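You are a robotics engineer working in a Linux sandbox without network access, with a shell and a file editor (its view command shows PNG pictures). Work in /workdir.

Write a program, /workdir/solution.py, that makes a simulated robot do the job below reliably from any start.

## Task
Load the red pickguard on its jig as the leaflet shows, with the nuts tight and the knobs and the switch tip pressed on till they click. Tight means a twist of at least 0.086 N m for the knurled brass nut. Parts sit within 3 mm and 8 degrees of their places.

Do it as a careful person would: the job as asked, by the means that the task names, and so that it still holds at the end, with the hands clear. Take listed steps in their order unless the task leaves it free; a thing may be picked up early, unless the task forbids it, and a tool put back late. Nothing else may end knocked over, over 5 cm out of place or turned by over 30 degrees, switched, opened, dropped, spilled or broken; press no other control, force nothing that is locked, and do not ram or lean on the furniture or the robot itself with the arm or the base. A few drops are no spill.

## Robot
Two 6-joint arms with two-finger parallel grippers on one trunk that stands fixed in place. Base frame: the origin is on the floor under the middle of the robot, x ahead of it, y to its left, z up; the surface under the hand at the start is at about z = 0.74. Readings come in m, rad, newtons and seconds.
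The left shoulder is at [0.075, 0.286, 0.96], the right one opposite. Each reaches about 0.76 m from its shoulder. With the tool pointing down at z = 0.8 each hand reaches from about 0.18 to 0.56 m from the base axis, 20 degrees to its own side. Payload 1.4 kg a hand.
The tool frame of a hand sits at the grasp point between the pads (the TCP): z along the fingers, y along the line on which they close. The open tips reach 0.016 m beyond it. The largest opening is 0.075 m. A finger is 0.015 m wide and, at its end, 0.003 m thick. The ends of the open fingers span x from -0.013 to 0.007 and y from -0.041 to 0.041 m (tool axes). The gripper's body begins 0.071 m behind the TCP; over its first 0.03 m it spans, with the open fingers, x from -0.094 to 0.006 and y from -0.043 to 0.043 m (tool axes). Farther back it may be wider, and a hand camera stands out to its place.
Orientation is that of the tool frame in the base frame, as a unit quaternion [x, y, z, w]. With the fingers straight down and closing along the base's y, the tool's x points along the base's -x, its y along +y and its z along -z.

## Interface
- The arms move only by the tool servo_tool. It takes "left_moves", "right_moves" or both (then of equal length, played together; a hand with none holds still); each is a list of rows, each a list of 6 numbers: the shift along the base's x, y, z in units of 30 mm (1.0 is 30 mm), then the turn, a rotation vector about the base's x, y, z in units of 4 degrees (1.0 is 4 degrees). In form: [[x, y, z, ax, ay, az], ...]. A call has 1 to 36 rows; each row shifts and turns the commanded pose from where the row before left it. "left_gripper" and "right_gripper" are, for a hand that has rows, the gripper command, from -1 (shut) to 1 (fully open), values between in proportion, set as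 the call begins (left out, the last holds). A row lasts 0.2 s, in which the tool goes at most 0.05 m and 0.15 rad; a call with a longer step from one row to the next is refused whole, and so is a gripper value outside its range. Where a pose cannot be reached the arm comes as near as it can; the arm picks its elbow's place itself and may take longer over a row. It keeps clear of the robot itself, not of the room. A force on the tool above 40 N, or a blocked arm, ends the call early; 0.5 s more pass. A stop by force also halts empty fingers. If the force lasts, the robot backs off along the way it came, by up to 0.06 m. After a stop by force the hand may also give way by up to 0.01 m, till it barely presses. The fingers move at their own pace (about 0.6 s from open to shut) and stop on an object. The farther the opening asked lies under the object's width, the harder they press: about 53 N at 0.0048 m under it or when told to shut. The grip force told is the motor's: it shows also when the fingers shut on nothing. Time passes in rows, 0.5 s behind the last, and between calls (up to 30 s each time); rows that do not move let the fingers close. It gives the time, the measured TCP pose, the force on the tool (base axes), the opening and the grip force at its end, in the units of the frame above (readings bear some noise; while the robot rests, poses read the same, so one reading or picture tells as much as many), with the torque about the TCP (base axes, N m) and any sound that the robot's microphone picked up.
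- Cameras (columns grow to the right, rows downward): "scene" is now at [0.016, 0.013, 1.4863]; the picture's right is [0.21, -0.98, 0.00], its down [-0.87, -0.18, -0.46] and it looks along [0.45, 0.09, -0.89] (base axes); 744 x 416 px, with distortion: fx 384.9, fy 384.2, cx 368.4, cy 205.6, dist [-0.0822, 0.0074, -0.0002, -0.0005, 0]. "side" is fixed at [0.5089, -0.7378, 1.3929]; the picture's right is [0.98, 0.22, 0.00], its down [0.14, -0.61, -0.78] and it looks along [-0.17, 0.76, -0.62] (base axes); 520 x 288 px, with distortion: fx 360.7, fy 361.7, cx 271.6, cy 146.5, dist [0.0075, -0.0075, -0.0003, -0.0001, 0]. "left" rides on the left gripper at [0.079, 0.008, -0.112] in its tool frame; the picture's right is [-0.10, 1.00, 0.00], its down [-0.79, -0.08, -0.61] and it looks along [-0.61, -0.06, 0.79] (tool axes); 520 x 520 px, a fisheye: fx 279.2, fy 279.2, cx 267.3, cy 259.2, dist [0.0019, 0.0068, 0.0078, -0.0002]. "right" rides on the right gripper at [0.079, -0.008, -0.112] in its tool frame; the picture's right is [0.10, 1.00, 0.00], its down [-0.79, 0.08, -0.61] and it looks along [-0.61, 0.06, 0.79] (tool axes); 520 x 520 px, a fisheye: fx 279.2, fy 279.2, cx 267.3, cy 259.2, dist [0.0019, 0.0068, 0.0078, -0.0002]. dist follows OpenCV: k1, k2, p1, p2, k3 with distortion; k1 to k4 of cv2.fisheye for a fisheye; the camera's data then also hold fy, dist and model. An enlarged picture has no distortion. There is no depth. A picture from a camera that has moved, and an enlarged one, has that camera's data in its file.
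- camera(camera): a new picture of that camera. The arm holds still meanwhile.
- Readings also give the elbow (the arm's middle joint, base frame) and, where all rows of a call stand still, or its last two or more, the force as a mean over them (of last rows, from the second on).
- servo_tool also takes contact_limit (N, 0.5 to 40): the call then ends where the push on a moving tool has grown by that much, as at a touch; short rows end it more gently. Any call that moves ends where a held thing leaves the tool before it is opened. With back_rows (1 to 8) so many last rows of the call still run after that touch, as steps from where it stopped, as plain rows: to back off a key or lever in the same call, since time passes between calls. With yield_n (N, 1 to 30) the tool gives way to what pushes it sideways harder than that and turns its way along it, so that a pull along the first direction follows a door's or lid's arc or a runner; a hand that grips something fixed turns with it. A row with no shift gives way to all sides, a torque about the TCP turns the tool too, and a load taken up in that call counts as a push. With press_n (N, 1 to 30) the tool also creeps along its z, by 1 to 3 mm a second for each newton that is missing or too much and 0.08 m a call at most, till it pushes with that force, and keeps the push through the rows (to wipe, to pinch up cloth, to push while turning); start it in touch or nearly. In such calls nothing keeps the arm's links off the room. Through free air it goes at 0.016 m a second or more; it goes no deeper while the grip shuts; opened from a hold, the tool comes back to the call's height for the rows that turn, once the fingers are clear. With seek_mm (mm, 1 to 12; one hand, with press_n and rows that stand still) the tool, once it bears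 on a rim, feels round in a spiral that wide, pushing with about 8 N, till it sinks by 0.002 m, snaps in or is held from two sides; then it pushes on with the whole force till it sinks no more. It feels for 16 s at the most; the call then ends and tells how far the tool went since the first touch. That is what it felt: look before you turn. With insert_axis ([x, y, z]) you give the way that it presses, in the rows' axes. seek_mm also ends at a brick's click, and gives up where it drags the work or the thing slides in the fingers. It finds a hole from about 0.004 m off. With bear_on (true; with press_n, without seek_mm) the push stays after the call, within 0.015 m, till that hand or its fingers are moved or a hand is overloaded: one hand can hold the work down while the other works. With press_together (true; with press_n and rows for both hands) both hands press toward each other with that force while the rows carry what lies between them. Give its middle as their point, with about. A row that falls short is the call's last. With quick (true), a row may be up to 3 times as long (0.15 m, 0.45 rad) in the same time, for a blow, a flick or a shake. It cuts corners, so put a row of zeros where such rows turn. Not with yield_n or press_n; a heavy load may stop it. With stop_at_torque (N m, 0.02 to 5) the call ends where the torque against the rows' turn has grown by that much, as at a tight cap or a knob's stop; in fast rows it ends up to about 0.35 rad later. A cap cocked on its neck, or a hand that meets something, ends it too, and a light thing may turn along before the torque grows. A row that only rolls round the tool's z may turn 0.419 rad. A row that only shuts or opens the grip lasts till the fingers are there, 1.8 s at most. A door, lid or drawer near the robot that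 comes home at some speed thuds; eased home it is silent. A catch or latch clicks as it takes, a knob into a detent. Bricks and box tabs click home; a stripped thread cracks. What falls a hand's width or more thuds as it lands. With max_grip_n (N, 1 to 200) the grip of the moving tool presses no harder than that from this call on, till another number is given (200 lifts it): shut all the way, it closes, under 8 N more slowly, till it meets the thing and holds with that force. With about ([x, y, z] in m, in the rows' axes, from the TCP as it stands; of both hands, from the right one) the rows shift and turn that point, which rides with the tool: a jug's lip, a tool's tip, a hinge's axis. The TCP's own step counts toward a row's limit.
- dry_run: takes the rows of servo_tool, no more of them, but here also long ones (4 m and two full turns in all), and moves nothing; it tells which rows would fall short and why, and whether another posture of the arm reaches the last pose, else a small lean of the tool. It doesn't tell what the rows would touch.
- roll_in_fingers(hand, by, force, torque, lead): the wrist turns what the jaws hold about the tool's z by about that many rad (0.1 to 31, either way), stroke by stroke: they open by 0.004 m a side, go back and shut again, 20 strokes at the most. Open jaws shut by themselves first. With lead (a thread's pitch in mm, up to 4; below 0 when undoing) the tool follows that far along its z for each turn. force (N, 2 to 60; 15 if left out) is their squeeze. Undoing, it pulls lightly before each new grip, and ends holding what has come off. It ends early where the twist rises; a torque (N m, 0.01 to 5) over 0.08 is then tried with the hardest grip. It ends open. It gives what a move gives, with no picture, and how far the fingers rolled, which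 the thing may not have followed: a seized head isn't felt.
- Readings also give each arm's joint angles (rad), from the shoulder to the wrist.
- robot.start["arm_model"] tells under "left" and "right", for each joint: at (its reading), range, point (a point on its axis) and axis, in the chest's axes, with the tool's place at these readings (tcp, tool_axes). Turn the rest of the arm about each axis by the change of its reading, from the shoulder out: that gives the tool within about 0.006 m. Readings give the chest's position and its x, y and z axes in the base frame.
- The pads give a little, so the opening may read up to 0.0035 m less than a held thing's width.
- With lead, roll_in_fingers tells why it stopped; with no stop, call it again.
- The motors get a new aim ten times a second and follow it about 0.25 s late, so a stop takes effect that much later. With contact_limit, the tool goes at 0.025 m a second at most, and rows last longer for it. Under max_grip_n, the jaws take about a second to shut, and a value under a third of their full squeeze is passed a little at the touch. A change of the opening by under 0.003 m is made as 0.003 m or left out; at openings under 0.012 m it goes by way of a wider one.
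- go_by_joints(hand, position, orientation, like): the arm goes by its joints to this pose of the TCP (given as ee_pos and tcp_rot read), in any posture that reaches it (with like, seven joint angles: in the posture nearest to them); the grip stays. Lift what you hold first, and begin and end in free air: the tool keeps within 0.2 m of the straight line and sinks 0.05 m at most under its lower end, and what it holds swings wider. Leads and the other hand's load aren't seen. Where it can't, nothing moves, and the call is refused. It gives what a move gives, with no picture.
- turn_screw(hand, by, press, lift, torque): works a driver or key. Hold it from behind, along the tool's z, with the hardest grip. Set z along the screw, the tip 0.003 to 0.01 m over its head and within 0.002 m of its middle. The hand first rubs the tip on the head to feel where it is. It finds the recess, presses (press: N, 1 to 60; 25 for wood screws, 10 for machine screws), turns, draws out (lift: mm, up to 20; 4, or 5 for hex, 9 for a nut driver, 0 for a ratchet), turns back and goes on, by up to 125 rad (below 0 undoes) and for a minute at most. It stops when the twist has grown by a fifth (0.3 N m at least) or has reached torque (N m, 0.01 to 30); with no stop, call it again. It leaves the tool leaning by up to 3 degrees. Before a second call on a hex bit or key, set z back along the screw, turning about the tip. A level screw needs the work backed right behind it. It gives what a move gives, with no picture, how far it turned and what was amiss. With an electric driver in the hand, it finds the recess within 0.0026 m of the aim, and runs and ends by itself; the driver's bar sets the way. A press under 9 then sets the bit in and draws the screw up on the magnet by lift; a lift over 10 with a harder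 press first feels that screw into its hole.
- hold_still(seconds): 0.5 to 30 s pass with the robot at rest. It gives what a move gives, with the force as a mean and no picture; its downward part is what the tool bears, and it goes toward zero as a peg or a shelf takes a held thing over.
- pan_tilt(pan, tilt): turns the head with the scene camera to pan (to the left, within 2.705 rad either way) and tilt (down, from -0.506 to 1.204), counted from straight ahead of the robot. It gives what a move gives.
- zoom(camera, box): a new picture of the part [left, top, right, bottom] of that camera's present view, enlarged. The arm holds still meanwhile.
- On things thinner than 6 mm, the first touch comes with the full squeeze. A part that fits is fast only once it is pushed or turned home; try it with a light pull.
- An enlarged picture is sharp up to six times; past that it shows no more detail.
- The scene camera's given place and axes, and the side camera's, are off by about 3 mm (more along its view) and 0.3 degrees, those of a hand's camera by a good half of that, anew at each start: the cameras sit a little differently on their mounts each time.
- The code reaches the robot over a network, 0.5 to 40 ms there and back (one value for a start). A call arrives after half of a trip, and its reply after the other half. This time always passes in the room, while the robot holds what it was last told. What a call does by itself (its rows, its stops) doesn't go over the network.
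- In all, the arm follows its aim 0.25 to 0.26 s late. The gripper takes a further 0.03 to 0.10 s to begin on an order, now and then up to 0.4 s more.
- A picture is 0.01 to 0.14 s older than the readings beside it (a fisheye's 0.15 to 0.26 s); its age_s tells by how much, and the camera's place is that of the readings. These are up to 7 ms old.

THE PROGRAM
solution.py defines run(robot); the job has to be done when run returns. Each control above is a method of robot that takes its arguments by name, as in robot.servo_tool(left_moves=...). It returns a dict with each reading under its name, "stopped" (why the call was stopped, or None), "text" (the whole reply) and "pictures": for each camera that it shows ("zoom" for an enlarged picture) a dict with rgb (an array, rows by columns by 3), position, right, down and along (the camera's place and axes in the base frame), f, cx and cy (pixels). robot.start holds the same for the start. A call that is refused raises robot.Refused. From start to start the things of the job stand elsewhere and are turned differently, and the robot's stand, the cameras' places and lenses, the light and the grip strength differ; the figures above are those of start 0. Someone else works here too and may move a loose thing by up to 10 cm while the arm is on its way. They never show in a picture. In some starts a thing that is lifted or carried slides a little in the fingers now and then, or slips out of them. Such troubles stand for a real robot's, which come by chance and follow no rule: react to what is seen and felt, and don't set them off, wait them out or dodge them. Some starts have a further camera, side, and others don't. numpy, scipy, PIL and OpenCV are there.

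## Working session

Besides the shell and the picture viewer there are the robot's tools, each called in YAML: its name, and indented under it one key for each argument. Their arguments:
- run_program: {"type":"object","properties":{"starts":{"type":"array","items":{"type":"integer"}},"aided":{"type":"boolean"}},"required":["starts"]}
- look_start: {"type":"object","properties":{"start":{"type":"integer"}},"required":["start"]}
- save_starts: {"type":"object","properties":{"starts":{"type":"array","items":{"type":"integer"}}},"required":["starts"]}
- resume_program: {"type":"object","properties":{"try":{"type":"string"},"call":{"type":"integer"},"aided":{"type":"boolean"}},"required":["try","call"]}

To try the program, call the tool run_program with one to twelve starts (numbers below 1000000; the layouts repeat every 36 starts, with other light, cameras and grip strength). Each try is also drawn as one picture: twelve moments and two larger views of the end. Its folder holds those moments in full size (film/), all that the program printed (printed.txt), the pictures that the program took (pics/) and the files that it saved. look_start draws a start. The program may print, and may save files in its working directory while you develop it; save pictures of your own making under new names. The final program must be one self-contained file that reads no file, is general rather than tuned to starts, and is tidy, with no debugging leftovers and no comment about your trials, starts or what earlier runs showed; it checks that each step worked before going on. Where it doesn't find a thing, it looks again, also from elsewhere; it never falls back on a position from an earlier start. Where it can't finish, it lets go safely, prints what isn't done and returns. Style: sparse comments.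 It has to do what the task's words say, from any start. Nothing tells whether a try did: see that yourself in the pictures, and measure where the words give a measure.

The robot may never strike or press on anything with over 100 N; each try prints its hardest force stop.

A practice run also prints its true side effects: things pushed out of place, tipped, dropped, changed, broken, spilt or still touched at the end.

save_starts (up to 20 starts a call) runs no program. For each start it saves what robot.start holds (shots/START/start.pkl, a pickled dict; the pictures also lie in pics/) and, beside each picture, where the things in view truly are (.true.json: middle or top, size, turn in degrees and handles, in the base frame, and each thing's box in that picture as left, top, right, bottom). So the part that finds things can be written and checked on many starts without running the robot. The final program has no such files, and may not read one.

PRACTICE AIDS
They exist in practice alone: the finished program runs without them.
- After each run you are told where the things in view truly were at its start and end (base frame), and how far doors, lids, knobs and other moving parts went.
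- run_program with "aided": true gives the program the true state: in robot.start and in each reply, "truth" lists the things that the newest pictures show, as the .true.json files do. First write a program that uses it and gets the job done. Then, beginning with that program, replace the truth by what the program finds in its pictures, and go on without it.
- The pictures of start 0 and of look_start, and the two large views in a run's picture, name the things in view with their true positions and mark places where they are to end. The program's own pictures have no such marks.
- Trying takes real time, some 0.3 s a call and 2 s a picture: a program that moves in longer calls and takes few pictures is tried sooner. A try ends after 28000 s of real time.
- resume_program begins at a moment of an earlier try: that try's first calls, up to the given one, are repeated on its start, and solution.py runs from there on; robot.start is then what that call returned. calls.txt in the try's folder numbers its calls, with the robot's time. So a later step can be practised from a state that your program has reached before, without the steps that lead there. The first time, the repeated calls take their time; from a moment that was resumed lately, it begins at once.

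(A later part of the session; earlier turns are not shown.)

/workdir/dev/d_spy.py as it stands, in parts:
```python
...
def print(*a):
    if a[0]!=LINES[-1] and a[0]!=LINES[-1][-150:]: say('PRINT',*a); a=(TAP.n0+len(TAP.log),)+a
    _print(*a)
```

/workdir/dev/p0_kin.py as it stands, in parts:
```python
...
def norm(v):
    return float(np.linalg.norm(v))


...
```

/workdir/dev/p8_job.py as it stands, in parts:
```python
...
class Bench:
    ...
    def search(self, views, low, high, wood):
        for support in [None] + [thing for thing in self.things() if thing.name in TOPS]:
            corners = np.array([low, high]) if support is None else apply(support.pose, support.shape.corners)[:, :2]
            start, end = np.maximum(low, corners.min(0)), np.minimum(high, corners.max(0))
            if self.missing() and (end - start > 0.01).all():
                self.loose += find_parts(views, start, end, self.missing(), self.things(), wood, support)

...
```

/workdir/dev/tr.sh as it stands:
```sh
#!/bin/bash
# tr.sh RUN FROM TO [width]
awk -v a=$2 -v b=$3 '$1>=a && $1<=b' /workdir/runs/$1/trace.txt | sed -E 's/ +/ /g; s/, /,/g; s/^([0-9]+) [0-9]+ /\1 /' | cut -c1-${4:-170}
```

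```bash
cd /workdir/dev && python - <<'E'
import re,numpy as np,collections
for s in (0,3,4,7,10,12,13):
    kind=None; S=collections.defaultdict(list); odd=[]; first=True
    for l in open(f'../runs/030_start{s}/trace.txt'):
        if 'PICK' in l: kind=l.split()[3]; first=True
        g=re.search(r'^(\d+).*fit see_held sup ([\d.]+) n (\d+) (\[.*?\]) (\[.*?\])',l)
        if g:
            d,r=np.array(eval(g[4])),np.array(eval(g[5])); S[kind].append(float(g[2]))
            if (np.linalg.norm(d)>1.2 or np.linalg.norm(r)>2.5) and not first and kind not in('lying','switch' if s==7 else ''): odd.append(f'{g[1]} {kind} {g[2]} {np.linalg.norm(d):.1f}mm {np.linalg.norm(r):.0f}deg')
            first=False
    print(s,{k:'%.2f/%.2f'%(min(v),np.median(v)) for k,v in S.items()},odd[:12])
E
./tr.sh 030_start12 290 434 120 | grep -E "PICK|descend|feel|sight" | cut -c1-110 | head -24
```

```text
0 {'coil': '0.66/0.73', 'cover': '0.62/0.71', 'pot': '0.51/0.53'} ['414 pot 0.55 2.0mm 1deg']
3 {'coil': '0.57/0.76', 'cover': '0.63/0.76', 'pot': '0.44/0.57', 'switch': '0.62/0.70', 'pickguard': '0.31/0.52', 'nut': '0.36/0.43', 'knob': '0.65/0.66'} ['398 switch 0.62 1.8mm 1deg', '799 nut 0.63 1.3mm 0deg', '1071 nut 0.68 1.3mm 1deg']
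4 {'coil': '0.68/0.76', 'cover': '0.38/0.69', 'pot': '0.47/0.56', 'switch': '0.67/0.70'} ['386 switch 0.72 2.4mm 0deg']
7 {'coil': '0.68/0.75', 'cover': '0.70/0.73', 'pot': '0.27/0.57', 'switch': '0.43/0.53', 'pickguard': '0.49/0.68', 'nut': '0.36/0.64', 'knob': '0.24/0.65', 'lying': '0.46/0.46'} ['288 pot 0.52 2.0mm 1deg']
10 {'coil': '0.65/0.75', 'cover': '0.64/0.72', 'pot': '0.49/0.57', 'switch': '0.58/0.64', 'pickguard': '0.60/0.66', 'nut': '0.33/0.60', 'knob': '0.56/0.65'} ['217 cover 0.64 1.5mm 1deg', '338 pot 0.59 1.3mm 0deg', '1310 knob 0.61 1.3mm 0deg']
12 {'coil': '0.72/0.78', 'cover': '0.71/0.78', 'pot': '0.50/0.56', 'switch': '0.60/0.64', 'pickguard': '0.63/0.68', 'nut': '0.55/0.65'} ['268 cover 0.78 1.5mm 1deg']
13 {'coil': '0.67/0.76', 'cover': '0.62/0.73', 'pot': '0.55/0.64', 'switch': '0.65/0.69', 'pickguard': '0.65/0.69', 'nut': '0.57/0.67'} ['340 pot 0.55 1.2mm 1deg']
290 sight (1) 
290 PICK pot right [289.6,-339.8,740.0] w 9.5 lean -0 final
301 sight (1) part-point [-0.3,1.3,8.0] -0.6
305 sight (2) part-point [1.1,1.4,3.7] -0.2
318 feel True -0.6,-0.7,-0.3 -0.7,-0.1,-1.5 -0.7,-0.3,-1.6 -0.7,-0.3,-1.7 -0.7,-0.3,-1.8 -0.4,-0.2,-1.8 -0.4,-
319 descend (1) f 1.5 above 5.7 z -3.3 F [1.3,1.0,6.9] 
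320 sight (1) part-point [-0.5,-0.7,-1.7] -0.4
325 sight (2) part-point [1.4,1.3,2.8] -0.0
341 feel True 0.2,-0.2,-0.3 -0.2,-0.6,-0.8 -0.7,-0.4,-1.9 -0.5,-0.5,-1.8 -0.5,-0.3,-1.8 -0.5,-0.3,-2.0 -0.4,-0
342 descend (1) f 1.5 above 6.0 z -3.0 F [0.2,-0.5,5.5] 
343 sight (1) part-point [-0.9,0.3,-1.6] 0.1
350 sight (2) part-point [1.4,1.4,3.6] -0.0
353 feel True -0.2,-0.4,-2.0 [-0.1,-0.1,0.1]
354 descend (1) f 1.5 above 5.7 z -3.3 F [0.3,1.7,6.3] 
355 sight (1) part-point [-0.6,-0.8,-1.7] -0.1
359 sight (2) part-point [0.8,0.8,3.0] -0.6
379 feel False 0.1,0.5,-0.7 -0.5,-0.0,-1.6 -0.4,0.1,-1.9 -0.4,0.0,-1.9 -0.4,0.1,-1.9 -0.6,0.1,-1.9 -0.4,0.3,-1
384 sight (2) part-point [0.3,0.2,2.0] -0.3
391 feel True -0.9,-0.6,-1.3 -0.5,-0.2,-1.9 -0.5,-0.2,-2.0 [0.4,0.1,-0.2]
392 descend (1) f 1.5 above 5.5 z -3.5 F [0.2,1.1,6.1] 
393 sight (1) part-point [-0.8,0.4,-1.6] -0.3
398 sight (2) part-point [0.4,0.9,2.1] -0.3
408 feel True 0.2,0.4,-1.0 -0.3,-0.1,-2.1 [-0.1,0.1,-0.1]
409 descend (1) f 1.5 above 5.6 z -3.4 F [0.4,0.3,5.7] 
```

```bash
cd /workdir/dev && wc -l p*.py d_*.py && cat p4_things.py
```

```text
   141 p0_kin.py
    68 p1_cam.py
   141 p2_shape.py
   118 p3_fit.py
   142 p4_things.py
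    53 p5_find.py
   127 p5_g_detect.py
   253 p6_arm.py
   212 p7_plan.py
   275 p8_job.py
   285 p9_job.py
    11 p9z_run.py
    82 d_log.py
     2 d_main.py
    10 d_res.py
    35 d_spy.py
    11 d_sw.py
    26 d_truth.py
    12 d_x1.py
    23 d_x2.py
    35 d_x3.py
    34 d_x4.py
    21 d_x5.py
    26 d_x6.py
    25 d_x7.py
    22 d_x8.py
  2190 total


TABLE, JIG_TOP = 0.74, 0.77
POLES = (np.arange(6) - 2.5) * 10.4
COIL_SPOTS = [(82, 34, 90), (22, 34, 90), (-38, 34, 80)]
POT_SPOTS = [(-38, -39, -90), (-83, -49, -90), (-118, -75, -90)]
SWITCH_SPOT = (14, -58, 40)
PEGS = [(116, 78), (120, -46), (-30, -84), (-70, 88)]
GUARD_FACE = np.array([
    [136.8, 87.7], [80.5, 99.3], [-85.7, 99.3], [-85.7, 75.8], [-64, 75.8], [-64, -7.2], [-108.8, -7.2],
    [-138.2, -38.6], [-138.2, -100.5], [24.5, -100.5], [74.6, -62.4], [136.8, -62.4], [136.8, -30.2],
    [119.4, 4.8], [107.1, 4.8], [107.1, 63.9], [136.8, 63.9]])


def jig_shape():
    marks = [mark(box(296, 220), 0, 1, 6.0), mark(rectangle(-127, -113, 11.3, 86.6), 0, 0, 5.0)]
    marks += [mark(placed(tapered(42.5, 11, 27.1, 4.3), *spot), 0, -1, 3.0) for spot in COIL_SPOTS]
    for spot in POT_SPOTS:
        marks += [mark(placed(ring(12.9, 12)[2:11], *spot), 0, -1, 3.0, closed=False),
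                  mark(placed(rectangle(10, 19, -9.5, 9.5), *spot), 0, -1, 3.0, closed=False)]
    marks += [mark(placed(box(40.9, 13), *SWITCH_SPOT), 0, -1, 3.0)] + [mark(ring(7, 16, peg), 5) for peg in PEGS]
    return Shape([], marks, bulk=[prism(box(296, 220), -30, 0)] + [prism(ring(7, 12, peg), 0, 5) for peg in PEGS])


def guard_shape():
    marks = [mark(GUARD_FACE, 2.3, -1, 4.0), mark(placed(box(30, 4.4), *SWITCH_SPOT), 2.3)]
    marks += [mark(placed(stadium(71.8, 19.6, 6), *spot), 2.3, 0, 3.0) for spot in COIL_SPOTS]
    marks += [mark(ring(5.1, 12, spot[:2]), 2.3) for spot in POT_SPOTS]
    pieces = [[0, 1, 2, 3, 16], [4, 5, 14, 15], [5, 6, 7, 8, 9, 10], [5, 10, 11, 12, 13]]
    return Shape([], marks, bulk=[prism(GUARD_FACE[piece], 0, 2.3) for piece in pieces])


def leaflet_shape():
    face = np.array([[0, -211, 0], [153, -211, 261], [153, 211, 261], [0, 211, 0]], float)
    normal = unit(np.array([-261, 0, 153.0]))
    rim = [row for a, b in zip(face, np.roll(face, -1, 0)) for row in line_samples(a, b, 8.0, 1, normal, normal, 1)]
    depths = (0, 4, 10, 18, 28, 40, 60, 90, 120, 153)
    slices = [[[x, y, z] for x in pair for y in (-211, 211) for z in (-1, x * 261 / 153)] for pair in zip(depths, depths[1:])]
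    return Shape([], [np.array(rim)], bulk=slices + [prism(rectangle(153, 200, -211, 211), 0, 261)])


def lying(kind, tilt, period, grips):
    R = rot(np.radians(tilt))
    corners = kind.shape.corners @ R.T
    rest = pose(-np.r_[(corners.min(0) + corners.max(0))[:2] / 2, corners[:, 2].min()], R)
    return Kind("lying " + kind.name, kind.shape.moved(rest), period, kind.colour, grips, kind, rest)


# A grip: directions of closing in degrees, width, height of the fingertips, and places along the part, in mm.
Grip = namedtuple("Grip", "directions width tips places cost", defaults=(((0, 0),), 0.0))
# A kind's colour is in tones against the jig's wood. A part that lies is a kind of its own, made from the upright one.
Kind = namedtuple("Kind", "name shape period colour grips upright rest", defaults=(None, (), None, None))
ROUND, ACROSS, LENGTHWISE = tuple(range(0, 360, 15)), (90, 270), (0, 180)
ALONG = ((0, 0), (-10, 0), (10, 0))

JIG = Kind("jig", jig_shape(), 2 * PI)
LEAFLET = Kind("leaflet", leaflet_shape(), 2 * PI)
STAND = Kind("stand", Shape([prism(box(196, 118), -22, -0.5)], step=50), 2 * PI)
BAR = Kind("bar", Shape([prism(box(152, 28), 0, 14)], creases=False, step=4.0), PI)
SLAB = Shape([prism(rectangle(-200, 163, -435, 435), 798, 863)], step=500)
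GUARD = Kind("pickguard", guard_shape(), 2 * PI, None, [Grip(ACROSS, 25.5, -3, ((-76.5, 87.5),))])
COIL = Kind("coil", Shape(
    [prism(tapered(42, 10.5, 27, 4.2), 0, 2.5), prism(stadium(64.8, 13.2), 2.5, 16.6), prism(stadium(65.3, 13.6), 16.6, 18)],
    [mark(ring(2.65, 10, (x, 0)), 18.7, 1) for x in POLES], creases=False),
    PI, (-1.1, -0.16, 0.07), [Grip(ACROSS, 14, 10, ALONG), Grip(LENGTHWISE, 65.6, 10, cost=0.3)])
COVER = Kind("cover", Shape(
    [loft((stadium(70.7, 18.6), 0), (stadium(70.7, 18.6), 17), (stadium(68.7, 16.6), 18.05))],
    [mark(ring(2.57, 10, (x, 0)), 18.05, -1) for x in POLES]),
    PI, (-0.02, -0.16, 0.02), [Grip(ACROSS, 18.4, 8, ALONG), Grip(LENGTHWISE, 70.4, 8, cost=0.7)])
POT = Kind("pot", Shape(
    [lathe((11.8, 0), (11.8, 10.6)), lathe((11.7, 10.6), (11.7, 13.5)), prism(rectangle(6, 18.4, -9.4, 9.4), 8.3, 10.6),
     lathe((4.7, 13.5), (4.7, 21.6), n=16), lathe((2.9, 21.6), (2.9, 34.9), (2.2, 36), n=12)]),
    2 * PI, (-0.5, -0.14, 0.06), [Grip(ROUND, 9.5, 15)])
SWITCH = Kind("switch", Shape(
    [prism(box(39.7, 11.9), 4, 19.5), prism(box(39.7, 11.9), 19.5, 28.9), prism(box(49.9, 12), 28.9, 29.7),
     prism(box(6.7, 2), 29.7, 36.8), lathe((1.4, 36.8), (1.4, 45.1), (0.5, 45.7), n=10)], bulk=[prism(box(38, 10), 0, 4)]),
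    PI, (-0.5, -0.29, 0.01), [Grip(ACROSS, 12, 24, ALONG), Grip(LENGTHWISE, 50, 25, cost=0.5)])
NUT = Kind("nut", Shape([lathe((7.5, 0), (7.5, 4.4), (7.0, 5))], [mark(ring(4.9, 16), 5), mark(ring(7.0, 28), 5)]),
           0, (-0.58, -0.17, 0.03), [Grip(ROUND, 15, 0.6)])
KNOB = Kind("knob", Shape([lathe((9.5, 0), (9.5, 15.5), (8.25, 17.3), (4, 18.7))],
                          [mark(ring(9.5, 28), 15.5), mark(ring(8.25, 28), 17.3)]),
            0, (-0.23, -0.36, 0.05), [Grip(ROUND, 19, 4)])
TIP = Kind("switch tip", Shape([lathe((5.3, 0), (5.9, 0.7), (5.9, 13.9), (4.8, 15.7), (2.3, 16.9), n=20)], step=1.5, creases=False),
           0, (0.06, -0.16, 0.02), [Grip(ROUND, 11.8, 3)])
LYING_TIP = lying(TIP, (0, 90, 0), 2 * PI, [Grip(ACROSS, 11.8, 1, ((0, 0), (2, 0), (4, 0), (6, 0)))])
PARTS = (COIL, COVER, SWITCH, POT, KNOB, NUT, LYING_TIP, TIP)
TOPS = {"jig": 0.0, "pickguard": 0.0023, "bar": 0.014}


def part_name(kind):
    return (kind.upright or kind).name


class Thing:
    def __init__(self, kind, T):
        self.name = part_name(kind)
        self.become(kind, T)

    def become(self, kind, T):
        self.kind, self.shape, self.pose = kind, kind.shape, T

    def centre(self):
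        return apply(self.pose, self.shape.centre)


FINGER_SIDE = np.array([[7, 16], [-3, 16], [-55, -36], [-94, -48], [-94, -71], [7, -71]], float)


def finger_thickness(x, z):
    return np.interp(16 - z, [0, 25, 60, 87], [3, 8, 27, 27])


def finger_solid():
    inner = [[x, 0, z] for x, z in FINGER_SIDE[[0, 1, 2, 5]]] + [[-55, 0, -71]]
    return Solid(inner + [[7, 3, 16], [-3, 3, 16], [7, 30, -45], [-55, 22, -45], [7, 30, -71]])


FINGER = finger_solid()
PALM = Solid(prism(rectangle(-96, 8, -65, 65), -220, -64))


def hand_hides(eye, pts, opening):
    """Which points, in the tool's axes, lie behind the fingers or the palm."""
    hidden = PALM.hides(eye, pts, 0.002)
    for flip in ([1, 1, 1], [1, -1, 1]):
        shift = [0, opening / 2, 0]
        hidden |= FINGER.hides(eye * flip - shift, pts * flip - shift, 0.0012)
    return hidden


def hand_points():
    """Points on the hand in mm, and for each how far it moves with the opening."""
    rim = np.vstack([np.linspace(a, b, n, endpoint=False) for a, b, n in zip(
        FINGER_SIDE, np.roll(FINGER_SIDE, -1, 0), (3, 9, 4, 2, 4, 1))] + [[[7, z] for z in (-45, -30, -15, -5, 3, 9, 13)]])
    fingers = [[x, s * y, z, s / 2] for x, z in rim for s in (1, -1) for y in (0, finger_thickness(x, z))]
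    body = [[x, y, z, 0] for x in (-94, -60, -27, 6) for y in (-43, -15, 15, 43) for z in (-71, -101)]
    body += [[x, y, z, 0] for z, r in ((-125, 32), (-165, 42), (-205, 45)) for x, y in ring(r, 8, (-44, 0))]
    body += [[x, y, z, 0] for x in (64, 94) for y in (-22, 0, 22) for z in (-103, -133)] + [[35, 0, -115, 0]]
    return np.array(fingers + body, float)


HAND = hand_points()
```

```bash
cd /workdir/dev && cat p6_arm.py p7_plan.py
```

```text
FULL_OPENING = 0.075
STIFFNESS = np.array([80.0, 80.0, 80.0, 10.0, 10.0, 10.0])
SLACK = np.array([2.3, 0.7, 0.3, 0.3, 1.0, 0.5]) * 1e-3
MOST_LEAD = np.array([4, 6, 6, 30, 30, 15]) * 1e-3
# Calibration: joint offsets, the root's displacement, the camera's displacement, sag for each N m.
MODEL_MEAN = np.r_[np.zeros(18), 0, 0.7, 0.7, 5, 20, 0] * 1e-3
MODEL_SIGMA = np.r_[30, 30, 30, 60, 60, 60, 10, 10, 10, 12, 12, 12, 2, 2, 2, 3.5, 3.5, 3.5, 0.1, 0.5, 0.7, 4, 15, 0.1] * 1e-3


class Failed(Exception):
    pass


def eased(q0, q1, side, step=0.035, turn=0.11):
    """Joint values along a straight way in joint space, slow at both ends."""
    probes = [fk(side, q0 + (q1 - q0) * s) for s in np.linspace(0, 1, 7)]
    gaps = np.array([difference(a, b) for a, b in zip(probes, probes[1:])])
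    n = 6 * max(np.linalg.norm(gaps[:, :3], axis=1).max() / step, np.linalg.norm(gaps[:, 3:], axis=1).max() / turn)
    speeds = np.ones(int(np.ceil(n)) + 2)
    speeds[[0, -1]], speeds[-2] = 0.3, 0.7
    return [q0 + (q1 - q0) * s for s in np.cumsum(speeds) / speeds.sum()]


class Arm:
    """One arm: its readings, where they put the hand in the workplace, and moves that allow for friction."""

    def __init__(self, robot, side):
        self.robot, self.side = robot, side
        self.model, self.drift = MODEL_MEAN.copy(), np.eye(4)
        self.play, self.bias, self.drag = np.zeros(6), np.zeros(6), np.zeros(6)
        self.q, self.heard, self.stop, self.wood = None, "", None, None
        self.read(robot.start)
        self.aim, self.lost = fk(side, self.q), True
        self.opening, self.calm, self.lead = FULL_OPENING, True, np.zeros(6)

    def read(self, reply):
        j = np.array(reply[self.side + "_joint angles"])[[0, 1, 3, 4, 5, 6]] - [0, 0, 0, 0, PI / 2, 0]
        q = j * ([-1, 1, 1, 1, 1, 1] if self.side == "left" else [1, 1, 1, 1, -1, -1])
        T, J = fk(self.side, q), jacobian(self.side, q)
        turn = Rotation.from_quat(reply[self.side + "_tcp_rot"]).as_matrix() @ T[:3, :3].T
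        miss = np.r_[reply[self.side + "_ee_pos"] - T[:3, 3], rotvec(turn)]
        spread = np.diag([0.01, 0.01, 0.01, 1.5, 1.5, 1.5])
        self.note(q + J.T @ np.linalg.solve(J @ J.T + spread, miss))
        self.width, self.twist = reply[self.side + "_width"], reply[self.side + "_moment"][2]
        self.heard += reply.get("heard") or ""
        self.reply = reply
        return reply

    def note(self, q):
        if self.q is not None:
            self.play = np.clip(self.play + q - self.q, -SLACK, SLACK)
        self.q = q

    def true_pose(self, q, play, model):
        bent = q - play + model[:6] + model[18:] * gravity_torque(self.side, q)
        return self.root(model) @ fk(self.side, bent)

    def root(self, model):
        return self.drift @ pose(ARM_ROOT[self.side]) @ nudge(model[6:12]) @ pose(-ARM_ROOT[self.side])

    def tool(self, q=None):
        return self.true_pose(self.q if q is None else q, self.play, self.model)

    def rough_joints(self, T):
        return ik(self.side, inv(self.root(self.model)) @ T) - self.model[:6] - self.model[18:] * [0, 9, 5, 0.5, 0, 0]

    def joints(self, T):
        q = ik(self.side, inv(self.root(self.model)) @ T) - self.model[:6]
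        if not np.isfinite(q).all():
            raise Failed("a pose is out of reach")
        q = q - self.model[18:] * gravity_torque(self.side, q)
        return q + np.clip(self.play + q - self.q, -SLACK, SLACK)

    def friction(self, q):
        load = np.abs(gravity_torque(self.side, q))
        return np.array([3.0, 1.3 * load[1], 8.0, 3.5 + 5 * load[3], 5.0, 5.0]) * 1e-3 + self.drag

    def resync(self):
        """Makes the commanded pose known again, and takes off any push."""
        self.aim, self.lost = fk(self.side, self.q + self.bias), False
        self.read(self.robot.go_by_joints(hand=self.side, position=self.aim[:3, 3].tolist(),
                                          orientation=Rotation.from_matrix(self.aim[:3, :3]).as_quat().tolist()))

    def rows(self, aims):
        rows = []
        for q in aims:
            T = fk(self.side, np.clip(q, JOINT_LOW + 0.002, JOINT_HIGH - 0.002))
            row = np.r_[(T[:3, 3] - self.aim[:3, 3]) / 0.03, rotvec(T[:3, :3] @ self.aim[:3, :3].T) / np.radians(4)]
            parts = int(max(norm(row[:3]) / 1.6, norm(row[3:]) / 2.1)) + 1
            rows += [(row.round(9) / parts).tolist()] * parts
            self.aim = T
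        return rows

    def send(self, aims, still=0, **options):
        """Plays joint aims; tells whether all of them ran."""
        if self.lost:
            self.resync()
        rows, self.calm = self.rows(aims) + [[0.0] * 6] * still, still > 1 or not aims
        for i in range(0, len(rows), 36):
            reply = self.read(self.robot.servo_tool(**{self.side + "_moves": rows[i:i + 36]}, **options))
            self.stop = reply["stopped"]
            if self.stop or any("out of reach" in key for key in reply):
                self.lost = True
                return False
        return True

    def follow(self, path, push=None, still=0, **options):
        """Goes through these joint values, each joint led by its friction; push adds a force row by row."""
        if self.lost:
            self.resync()
        aims, before, start = [], self.q, self.q
        for i, q in enumerate(path):
            way = np.clip((q - before) / 0.0006, -1, 1) * (np.abs(path[-1] - start) + 4 * np.abs(q - before) > 0.002)
            aims.append(q + way * self.friction(q) + self.bias + (0 if push is None else push[i]))
            before = q
        for q in path[:-1]:
            self.note(q)
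        done = self.send(aims, still, **options)
        if done and push is None:
            self.learn(aims[-1], way, 0.08)
        return done

    def learn(self, aim, way, rate):
        miss = np.clip(aim - self.q - way * self.friction(self.q) - self.bias, -0.008, 0.008) * (np.abs(way) == 1)
        self.bias = np.clip(self.bias + rate * miss, -0.02, 0.02)
        self.drag = np.clip(self.drag + rate * miss * way, -0.002, 0.008)

    def step(self, change, growth=0.0015):
        """One small move of some joints; the others rest in the middle of their friction."""
        way, before = np.sign(change), self.q
        self.lead = np.where(self.lead * way > 0, self.lead, 0)
        self.send([self.q + change + way * 0.85 * self.friction(self.q) + self.bias + self.lead])
        stuck = (self.q - before) * way < 0.3 * np.abs(change)
        self.lead = np.clip(self.lead + growth * way * stuck, -MOST_LEAD, MOST_LEAD) * np.where(stuck, 1, 0.5)

    def line(self, T, step=0.012):
        A = self.tool()
        shift, turn = T[:3, 3] - A[:3, 3], rotvec(T[:3, :3] @ A[:3, :3].T)
        speeds = np.ones(int(max(norm(shift) / step, norm(turn) / 0.08)) + 2)
        speeds[-1] = 0.4
        return [self.joints(pose(A[:3, 3] + s * shift, rot(s * turn) @ A[:3, :3])) for s in np.cumsum(speeds) / speeds.sum()]

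    def move(self, T, step=0.012, **options):
        if not self.follow(self.line(T, step), **options) or norm((self.tool() - T)[:3, 3]) > 0.012:
            raise Failed("the %s arm was stopped" % self.side)

    def settle(self, goal, hold=np.eye(4), within=0.001, reach=0.02, rise=0.0, tries=6):
        """Small steps of shoulder and wrist till a frame held by the hand is at goal; gives what is left.

        reach weighs the heading. With rise, it stops that high, where the shoulder alone would carry it on to goal."""
        for attempt in range(tries + 1):
            P, J = self.tool() @ hold, jacobian(self.side, self.q, hold[:3, 3])
            miss = np.r_[goal[:3, 3] - P[:3, 3], rotvec(goal[:3, :3] @ P[:3, :3].T)[2] * (reach > 0)]
            slope = J[:2, 1] / J[2, 1] * (rise > 0)
            miss[:3] -= np.r_[slope * miss[2], -rise]
            error = max(norm(miss[:2]), abs(miss[3]) * reach)
            level = abs(miss[2]) < max(0.4 * rise, within)
            if (level and error < within) or attempt == tries:
                return error
            J = np.vstack([J[:2] - np.outer(slope, J[2]), J[2], J[5]])
            joints, aims = ([3, 4, 5], [0, 1, 3]) if level else ([1, 3, 4, 5], [0, 1, 2, 3])
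            change = np.zeros(6)
            change[joints] = np.linalg.solve(J[np.ix_(aims, joints)], miss[aims])
            self.step(change * (np.abs(change) * [0, 0.5, 0, 0.25, 0.18, reach] > 0.5 * within))

    def feel(self, goal, hold, reach, sink, tries=12):
        """Lowers a held frame lightly onto goal's level and slides it toward goal; tells whether it sank in."""
        for _ in range(tries):
            P, J = self.tool() @ hold, jacobian(self.side, self.q, hold[:3, 3])
            miss = np.r_[goal[:3, 3] - P[:3, 3], rotvec(goal[:3, :3] @ P[:3, :3].T)[2] * (reach > 0)]
            if miss[2] > sink:
                return True
            miss[:2] -= J[:2, 1] / J[2, 1] * min(miss[2], 0)
            change = np.zeros(6)
            change[3:] = np.linalg.solve(J[[0, 1, 5], 3:], miss[[0, 1, 3]])
            change *= np.abs(change) * [0, 0, 0, 0.25, 0.18, reach] > 0.00015
            change[1] = (miss[2] - sink - 0.001) / J[2, 1]
            self.step(change, 0.003)
        return goal[2, 3] - (self.tool() @ hold)[2, 3] > sink

    def yielding(self, force, point, torque=(0, 0, 0)):
        """How far the joints' aims must lie beyond the joints for a point of the tool to push with this force."""
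        return jacobian(self.side, self.q, point).T @ np.r_[force, torque] / STIFFNESS

    def swing(self, T, axis, angle, force=0.0, step=0.14):
        """Turns the tool from pose T about a vertical axis while it bears down; tells whether it got there."""
        speeds = np.ones(int(abs(angle) / step) + 1 + (abs(angle) > 0.5))
        speeds[[0, -1]] = 0.6
        path = [self.joints(turned(T, a, axis)) for a in angle * np.cumsum(speeds) / speeds.sum()]
        push = [jacobian(self.side, q, apply(inv(T), axis))[2] * -force / STIFFNESS for q in path]
        return self.follow(path, push if force else None)

    def steady_twist(self):
        twists = [self.twist]
        for _ in range(3):
            self.send([], still=1)
            twists.append(self.twist)
        return np.mean(twists)

    def grip_options(self, opening):
        self.opening = float(np.clip(opening, 0, FULL_OPENING))
        return {self.side + "_gripper": 2 * self.opening / FULL_OPENING - 1}

    def grip(self, opening, **options):
        self.send([], still=1, **self.grip_options(opening), **options)

    def picture(self, point, radius):
        """An enlarged picture of a ball round a point, with the camera's true pose."""
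        if not self.calm:
            self.send([], still=1)
        lens = self.lens()
        local = apply(inv(lens.T), point)
        half = float(np.clip(lens.f[0] * np.arctan2(radius, norm(local)), 42, 200))
        u, v = np.clip(lens.pixels(local), half, lens.w - half)
        reply = self.robot.zoom(camera=self.side, box=[u - half, v - half, u + half, v + half])
        if self.side + "_ee_pos" in reply:
            self.read(reply)
        view = View(reply["pictures"]["zoom"])
        view.arm, view.mount, view.width = self, inv(fk(self.side, self.q)) @ view.T, self.width
        view.q, view.play = self.q, self.play
        self.place_view(view)
        return view

    def mount_error(self, model):
        return pose(CAMERA_PLACE) @ nudge(model[12:18]) @ pose(-CAMERA_PLACE)

    def place_view(self, view):
        view.tool = self.true_pose(view.q, view.play, self.model)
        view.T = view.tool @ self.mount_error(self.model) @ view.mount

    def lens(self, tool=None):
        view = View(self.robot.start["pictures"][self.side])
        first = pose(self.robot.start[self.side + "_ee_pos"],
                     Rotation.from_quat(self.robot.start[self.side + "_tcp_rot"]).as_matrix())
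        view.T = (self.tool() if tool is None else tool) @ self.mount_error(self.model) @ inv(first) @ view.T
        return view

    def calibrate(self, sightings):
        """Fits the model to pictures: each gives a known pose as seen from the camera, and how sure that is."""
        def misses(model):
            out = [(model - MODEL_MEAN) / MODEL_SIGMA]
            for view, seen, anchor, weight in sightings:
                camera = self.true_pose(view.q, view.play, model) @ self.mount_error(model) @ view.mount
                out.append(weight @ difference(camera @ seen, anchor))
            return np.concatenate(out)

        self.model = least_squares(misses, self.model, x_scale=MODEL_SIGMA, loss="soft_l1", f_scale=2.0, max_nfev=8).x
        return float(np.sqrt(np.mean(misses(self.model) ** 2)))


CAMERA_PLACE = np.array([0.079, 0.0, -0.112])


CELL = 0.001
MAP_LOW, MAP_SIZE = np.array([0.0, -0.75]), (1000, 1600)
SLAB_LOW, SLAB_HIGH = np.array([-0.3, -0.435, 0.798]), np.array([0.163, 0.435, 0.863])
HAND_FAR = np.linalg.norm(HAND[:, [0, 2]] - [2, 16], axis=1) * MM
LEANS = np.radians([-30, -22, -12, 0, 12, 22, 32, 42, 50])
HOVER = 0.028


def map_cells(xy):
    return np.round((np.asarray(xy)[..., :2] - MAP_LOW) / CELL).astype(np.int32)


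class Relief:
    """The heights of all that stands on the table, and copies of them that are widened by some mm."""

    def __init__(self, ground, things):
        self.heights = ground.copy()
        for thing in things:
            for solid in thing.shape.solids:
                corners = apply(thing.pose, solid.corners)
                cells = map_cells(corners)
                low = np.clip(cells.min(0), 0, MAP_SIZE)
                patch = self.heights[low[0]:cells[:, 0].max() + 1, low[1]:cells[:, 1].max() + 1]
                if patch.size:
                    mask = cv2.fillConvexPoly(np.zeros(patch.shape, np.uint8), cv2.convexHull((cells - low)[:, ::-1].astype(np.int32)), 1)
                    patch[mask > 0] = np.maximum(patch[mask > 0], corners[:, 2].max())
        self.widened = {}

    def height(self, pts, spread):
        if spread not in self.widened:
            self.widened[spread] = cv2.dilate(self.heights, cv2.getStructuringElement(cv2.MORPH_ELLIPSE, (2 * spread + 1,) * 2))
        cells = np.clip(map_cells(pts), 0, np.array(MAP_SIZE) - 1)
        return self.widened[spread][cells[..., 0], cells[..., 1]]

    def room(self, tools, opening, spread=2):
        """How far each of these hands could sink before it comes too near to anything."""
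        pts = hand_in(tools, opening)
        near = HAND_FAR < 0.045
        gaps = [pts[:, part, 2] - self.height(pts[:, part], s) - 0.05 * np.maximum(HAND_FAR[part] - 0.012, 0)
                for part, s in ((near, spread), (~near, spread + 6))]
        return np.minimum(gaps[0].min(1), gaps[1].min(1))


def hand_in(tools, opening):
    pts = np.einsum("nij,pj->npi", tools[:, :3, :3], HAND[:, :3] * MM) + tools[:, None, :3, 3]
    return pts + (np.reshape(opening, (-1, 1)) * HAND[:, 3])[..., None] * tools[:, None, :3, 1]


def body_gap(arm, tools, opening):
    """Distance from the robot's own platform, shoulder and upper arm, by the worse of the true pose and the read one."""
    def from_line(pts, a, b):
        along = np.clip(((pts - a) * (b - a)).sum(-1) / ((b - a) ** 2).sum(-1), 0, 1)
        return np.linalg.norm(pts - a - along[..., None] * (b - a), axis=-1)

    def gaps_of(poses, q, openings):
        pts, root = hand_in(poses, openings), ARM_ROOT[arm.side]
        outside = np.maximum(SLAB_LOW - pts, pts - SLAB_HIGH)
        slab = np.linalg.norm(np.maximum(outside, 0), axis=-1) + np.minimum(outside.max(-1), 0)
        ahead = np.c_[np.cos(q[:, 0]), np.sin(q[:, 0]), np.zeros(len(q))][:, None]
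        shoulder, lean = root + 0.02 * ahead, q[:, 1, None, None]
        elbow = shoulder + UPPER * (np.sin(lean) * ahead + np.cos(lean) * [0, 0, 1])
        limbs = np.minimum(from_line(pts, root - [0, 0, 0.1], root - [0, 0, 0.04]) - 0.052, from_line(pts, shoulder, elbow) - 0.046)
        return np.minimum(slab, limbs).min(1)

    opening, gaps = np.broadcast_to(opening, len(tools)), np.full(len(tools), 0.1)
    q, near = np.nan_to_num(arm.rough_joints(tools)), np.flatnonzero(tools[:, 0, 3] < 0.38)
    gaps[near] = gaps_of(tools[near], q[near], opening[near])
    near = np.flatnonzero((gaps > 0) & (gaps < 0.035))
    if len(near):
        gaps[near] = np.minimum(gaps[near], gaps_of(np.array([fk(arm.side, row) for row in q[near]]), q[near], opening[near]))
    return gaps


HOME = np.array([0, 0.2, 1.55, 1.2, 0, 0])
PARKED = {"left": np.array([1.9, 0.2, 1.55, 1.39, 0, 0]), "right": np.array([-1.9, 0.2, 1.55, 1.39, 0, 0])}


def finger_pose(point, direction, lean):
    """The tool's pose with its lowest corner at point's height and the fingertips' middle over point."""
    R = rot_y(-lean) @ DOWN
    side = np.c_[FINGER_SIDE[:, 0], np.zeros(len(FINGER_SIDE)), FINGER_SIDE[:, 1]] @ R.T
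    rim = np.vstack([np.linspace(side[i - 1], side[i], 60) for i in range(3)])
    tip = rim[rim[:, 2] < rim[:, 2].min() + 3.5]
    turn = rot_z(direction - PI / 2)
    return pose(point - turn @ [(tip[:, 0].min() + tip[:, 0].max()) / 2, 0, tip[:, 2].min()] * MM, turn @ R)


Grasps = namedtuple("Grasps", "poses widths leans costs")


def upright_grasps(kind):
    """Tool poses in the axes of an upright part."""
    rows = []
    for grip in kind.grips:
        for direction in np.radians(grip.directions):
            for place in grip.places:
                for lean in LEANS:
                    T = finger_pose(np.r_[place, grip.tips] * MM, direction, lean)
                    rows.append((T, grip.width * MM, lean, grip.cost + 0.01 * norm(np.subtract(place, grip.places[0])) + 0.6 * (lean - 0.1) ** 2))
    return Grasps(*map(np.array, zip(*rows)))


def gape(width):
    return np.minimum(width + 0.014, FULL_OPENING)


def ease(arm, tools, widths, relief, rise=HOVER):
    """The cost of bringing the hand down to each of these poses; infinite where it can't be done."""
    shape = tools.shape[:-2]
    tools, opening = tools.reshape(-1, 4, 4), np.broadcast_to(gape(widths), shape).ravel()
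    above = pose((0, 0, rise)) @ tools
    margin = np.minimum(joint_margin(arm.rough_joints(tools)), joint_margin(arm.rough_joints(above)))
    cost = np.full(len(tools), np.inf)
    for chunk in np.array_split(np.flatnonzero(margin > 0.035), 1 + len(tools) // 4000):
        chunk = chunk[relief.room(tools[chunk], opening[chunk]) > -0.0005]
        gap = np.minimum(body_gap(arm, tools[chunk], opening[chunk]), body_gap(arm, above[chunk], opening[chunk]))
        tight = relief.room(tools[chunk], opening[chunk], 6) < -0.0005
        cost[chunk] = (np.where(gap > 0.005, 0, np.inf) + 40 * np.maximum(0.02 - gap, 0) + 0.6 * tight
                       + 5 * np.maximum(0.2 - margin[chunk], 0))
    return cost.reshape(shape)


Leg = namedtuple("Leg", "arm grasp width goal final")


def plan_legs(arms, grasps, start, goals, spots, relief, last=None, depth=3):
    """The cheapest first carry on the way from start to one of the goals, by way of spots on the table.

    last(arm) gives an extra cost for each goal and grasp of the final carry."""
    def costs(poses):
        return np.array([ease(arm, poses[:, None] @ grasps.poses, grasps.widths, relief) for arm in arms])

    at_start, at_goal = costs(start[None])[:, 0], costs(goals)
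    if last:
        at_goal = at_goal + np.array([last(arm) for arm in arms])
    finish = at_goal.min(1) + grasps.costs
    direct = at_start + finish
    a, g = np.unravel_index(direct.argmin(), direct.shape)
    best = (direct[a, g], Leg(arms[a], grasps.poses[g], grasps.widths[g], goals[at_goal[a, :, g].argmin()], True))
    if best[0] > 1.0 and len(spots):
        at_spot = costs(spots) + 0.5 * grasps.costs
        remaining = (at_spot + finish[:, None]).min((0, 2))
        for _ in range(depth - 2):
            onward = (at_spot + remaining[:, None]).min(1)
            remaining = np.minimum(remaining, 1.2 + (at_spot + onward[:, None]).min((0, 2)))
        total = 1.2 + at_start[:, None] + at_spot + remaining[:, None]
        a, s, g = np.unravel_index(total.argmin(), total.shape)
        if total[a, s, g] < best[0]:
            best = (total[a, s, g], Leg(arms[a], grasps.poses[g], grasps.widths[g], spots[s], False))
    return best[1] if np.isfinite(best[0]) else None


def longest_stroke(arms, axis, width, relief, near):
    """The arm, first pose and angle of the longest clockwise turn of the fingertips about a point."""
    angles, options = np.arange(0, -4 * PI, -0.07), []
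    for lean in np.radians([0, 12, 22, 32, 42]):
        first = finger_pose(axis, 0.0, lean)
        tools = np.array([turned(first, a, axis) for a in angles])
        for arm in arms:
            free = np.isfinite(ease(arm, tools, width, relief, 0.006)) & (joint_margin(arm.rough_joints(tools)) > 0.07)
            for start, end in np.flatnonzero(np.diff(np.r_[0, free, 0])).reshape(-1, 2):
                angle = angles[start] - angles[end - 1]
                options.append((angle - 1.5 * lean + 0.4 * (arm is near), arm, tools[start], angle))
    if not options or max(option[3] for option in options) < 0.8:
        raise Failed("no hand can turn the nut")
    return max(options, key=lambda option: option[0])[1:]


def route(arm, goal, relief, opening, load=None):
    """Joint values from where the arm is to goal, over whatever stands between; load is points in the tool's axes."""
    def lifted(q, rise, pulls=(0.0, 0.3, -0.5, 0.8)):
        T = arm.tool(q)
        inward = unit(np.r_[ARM_ROOT[arm.side][:2] - T[:2, 3], 0])
        for pull in pulls:
            raised_q = arm.rough_joints(shifted(T, rise * (inward * pull + [0, 0, 1]))) - arm.rough_joints(T) + q
            if joint_margin(raised_q) > 0.02 and body_gap(arm, arm.tool(raised_q)[None], opening)[0] > 0.005:
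                return raised_q
        return q

    def spare(a, b):
        tools = np.array([arm.tool(a + (b - a) * s) for s in np.linspace(0, 1, int(np.abs(b - a).max() / 0.025) + 2)])
        near_end = np.linalg.norm(tools[:, None, :2, 3] - ends, axis=-1).min(1) < 0.012
        room = 2 * body_gap(arm, tools, opening).min()
        for part, spread in ((tools[near_end], 1), (tools[~near_end], 8)):
            room = min(room, relief.room(part, opening, spread).min(initial=1))
            if load is not None:
                pts = np.einsum("nij,pj->npi", part[:, :3, :3], load) + part[:, None, :3, 3]
                room = min(room, (pts[..., 2] - relief.height(pts, spread)).min(initial=1))
        return room

    def ways():
        for rise in (0, 0.012, 0.025, 0.045, 0.07, 0.1, 0.14):
            yield [lifted(arm.q, rise), lifted(goal, rise)]
        for rise, pulls in ((0.025, (0, 0.3, -0.5)), (0.07, (0, 0.3, -0.5)), (0.14, (0, 0.3, -0.5)), (0.05, (1.5, 0)), (0.1, (1, 0))):
            a, b = lifted(arm.q, rise, pulls), lifted(goal, rise, pulls)
            middle = np.r_[(a[0] + b[0]) / 2, HOME[1:4] + [0.15, 0, -0.2], (a[4:] + b[4:]) / 2]
            yield from ([a, b], [a, middle, b], [a, np.r_[a[0], middle[1:4], a[4:]], np.r_[b[0], middle[1:4], b[4:]], b])

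    ends, best = np.array([arm.tool()[:2, 3], arm.tool(goal)[:2, 3]]), (-np.inf, None)
    given = min(spare(arm.q, arm.q), spare(goal, goal))
    for way in ways():
        room = min(spare(a, b) for a, b in zip(way, way[1:]))
        if room > best[0] + 0.001 and min(spare(arm.q, way[0]), spare(way[-1], goal)) > min(given, 0.004) - 0.002:
            best = (room, way)
        if best[0] > 0.012:
            break
    if best[0] < 0:
        raise Failed("there is no clear way for the %s arm" % arm.side)
    stops = [arm.q] + best[1] + [goal]
    return [q for a, b in zip(stops, stops[1:]) if np.abs(b - a).max() > 1e-4 for q in eased(a, b, arm.side)] or [goal]
```

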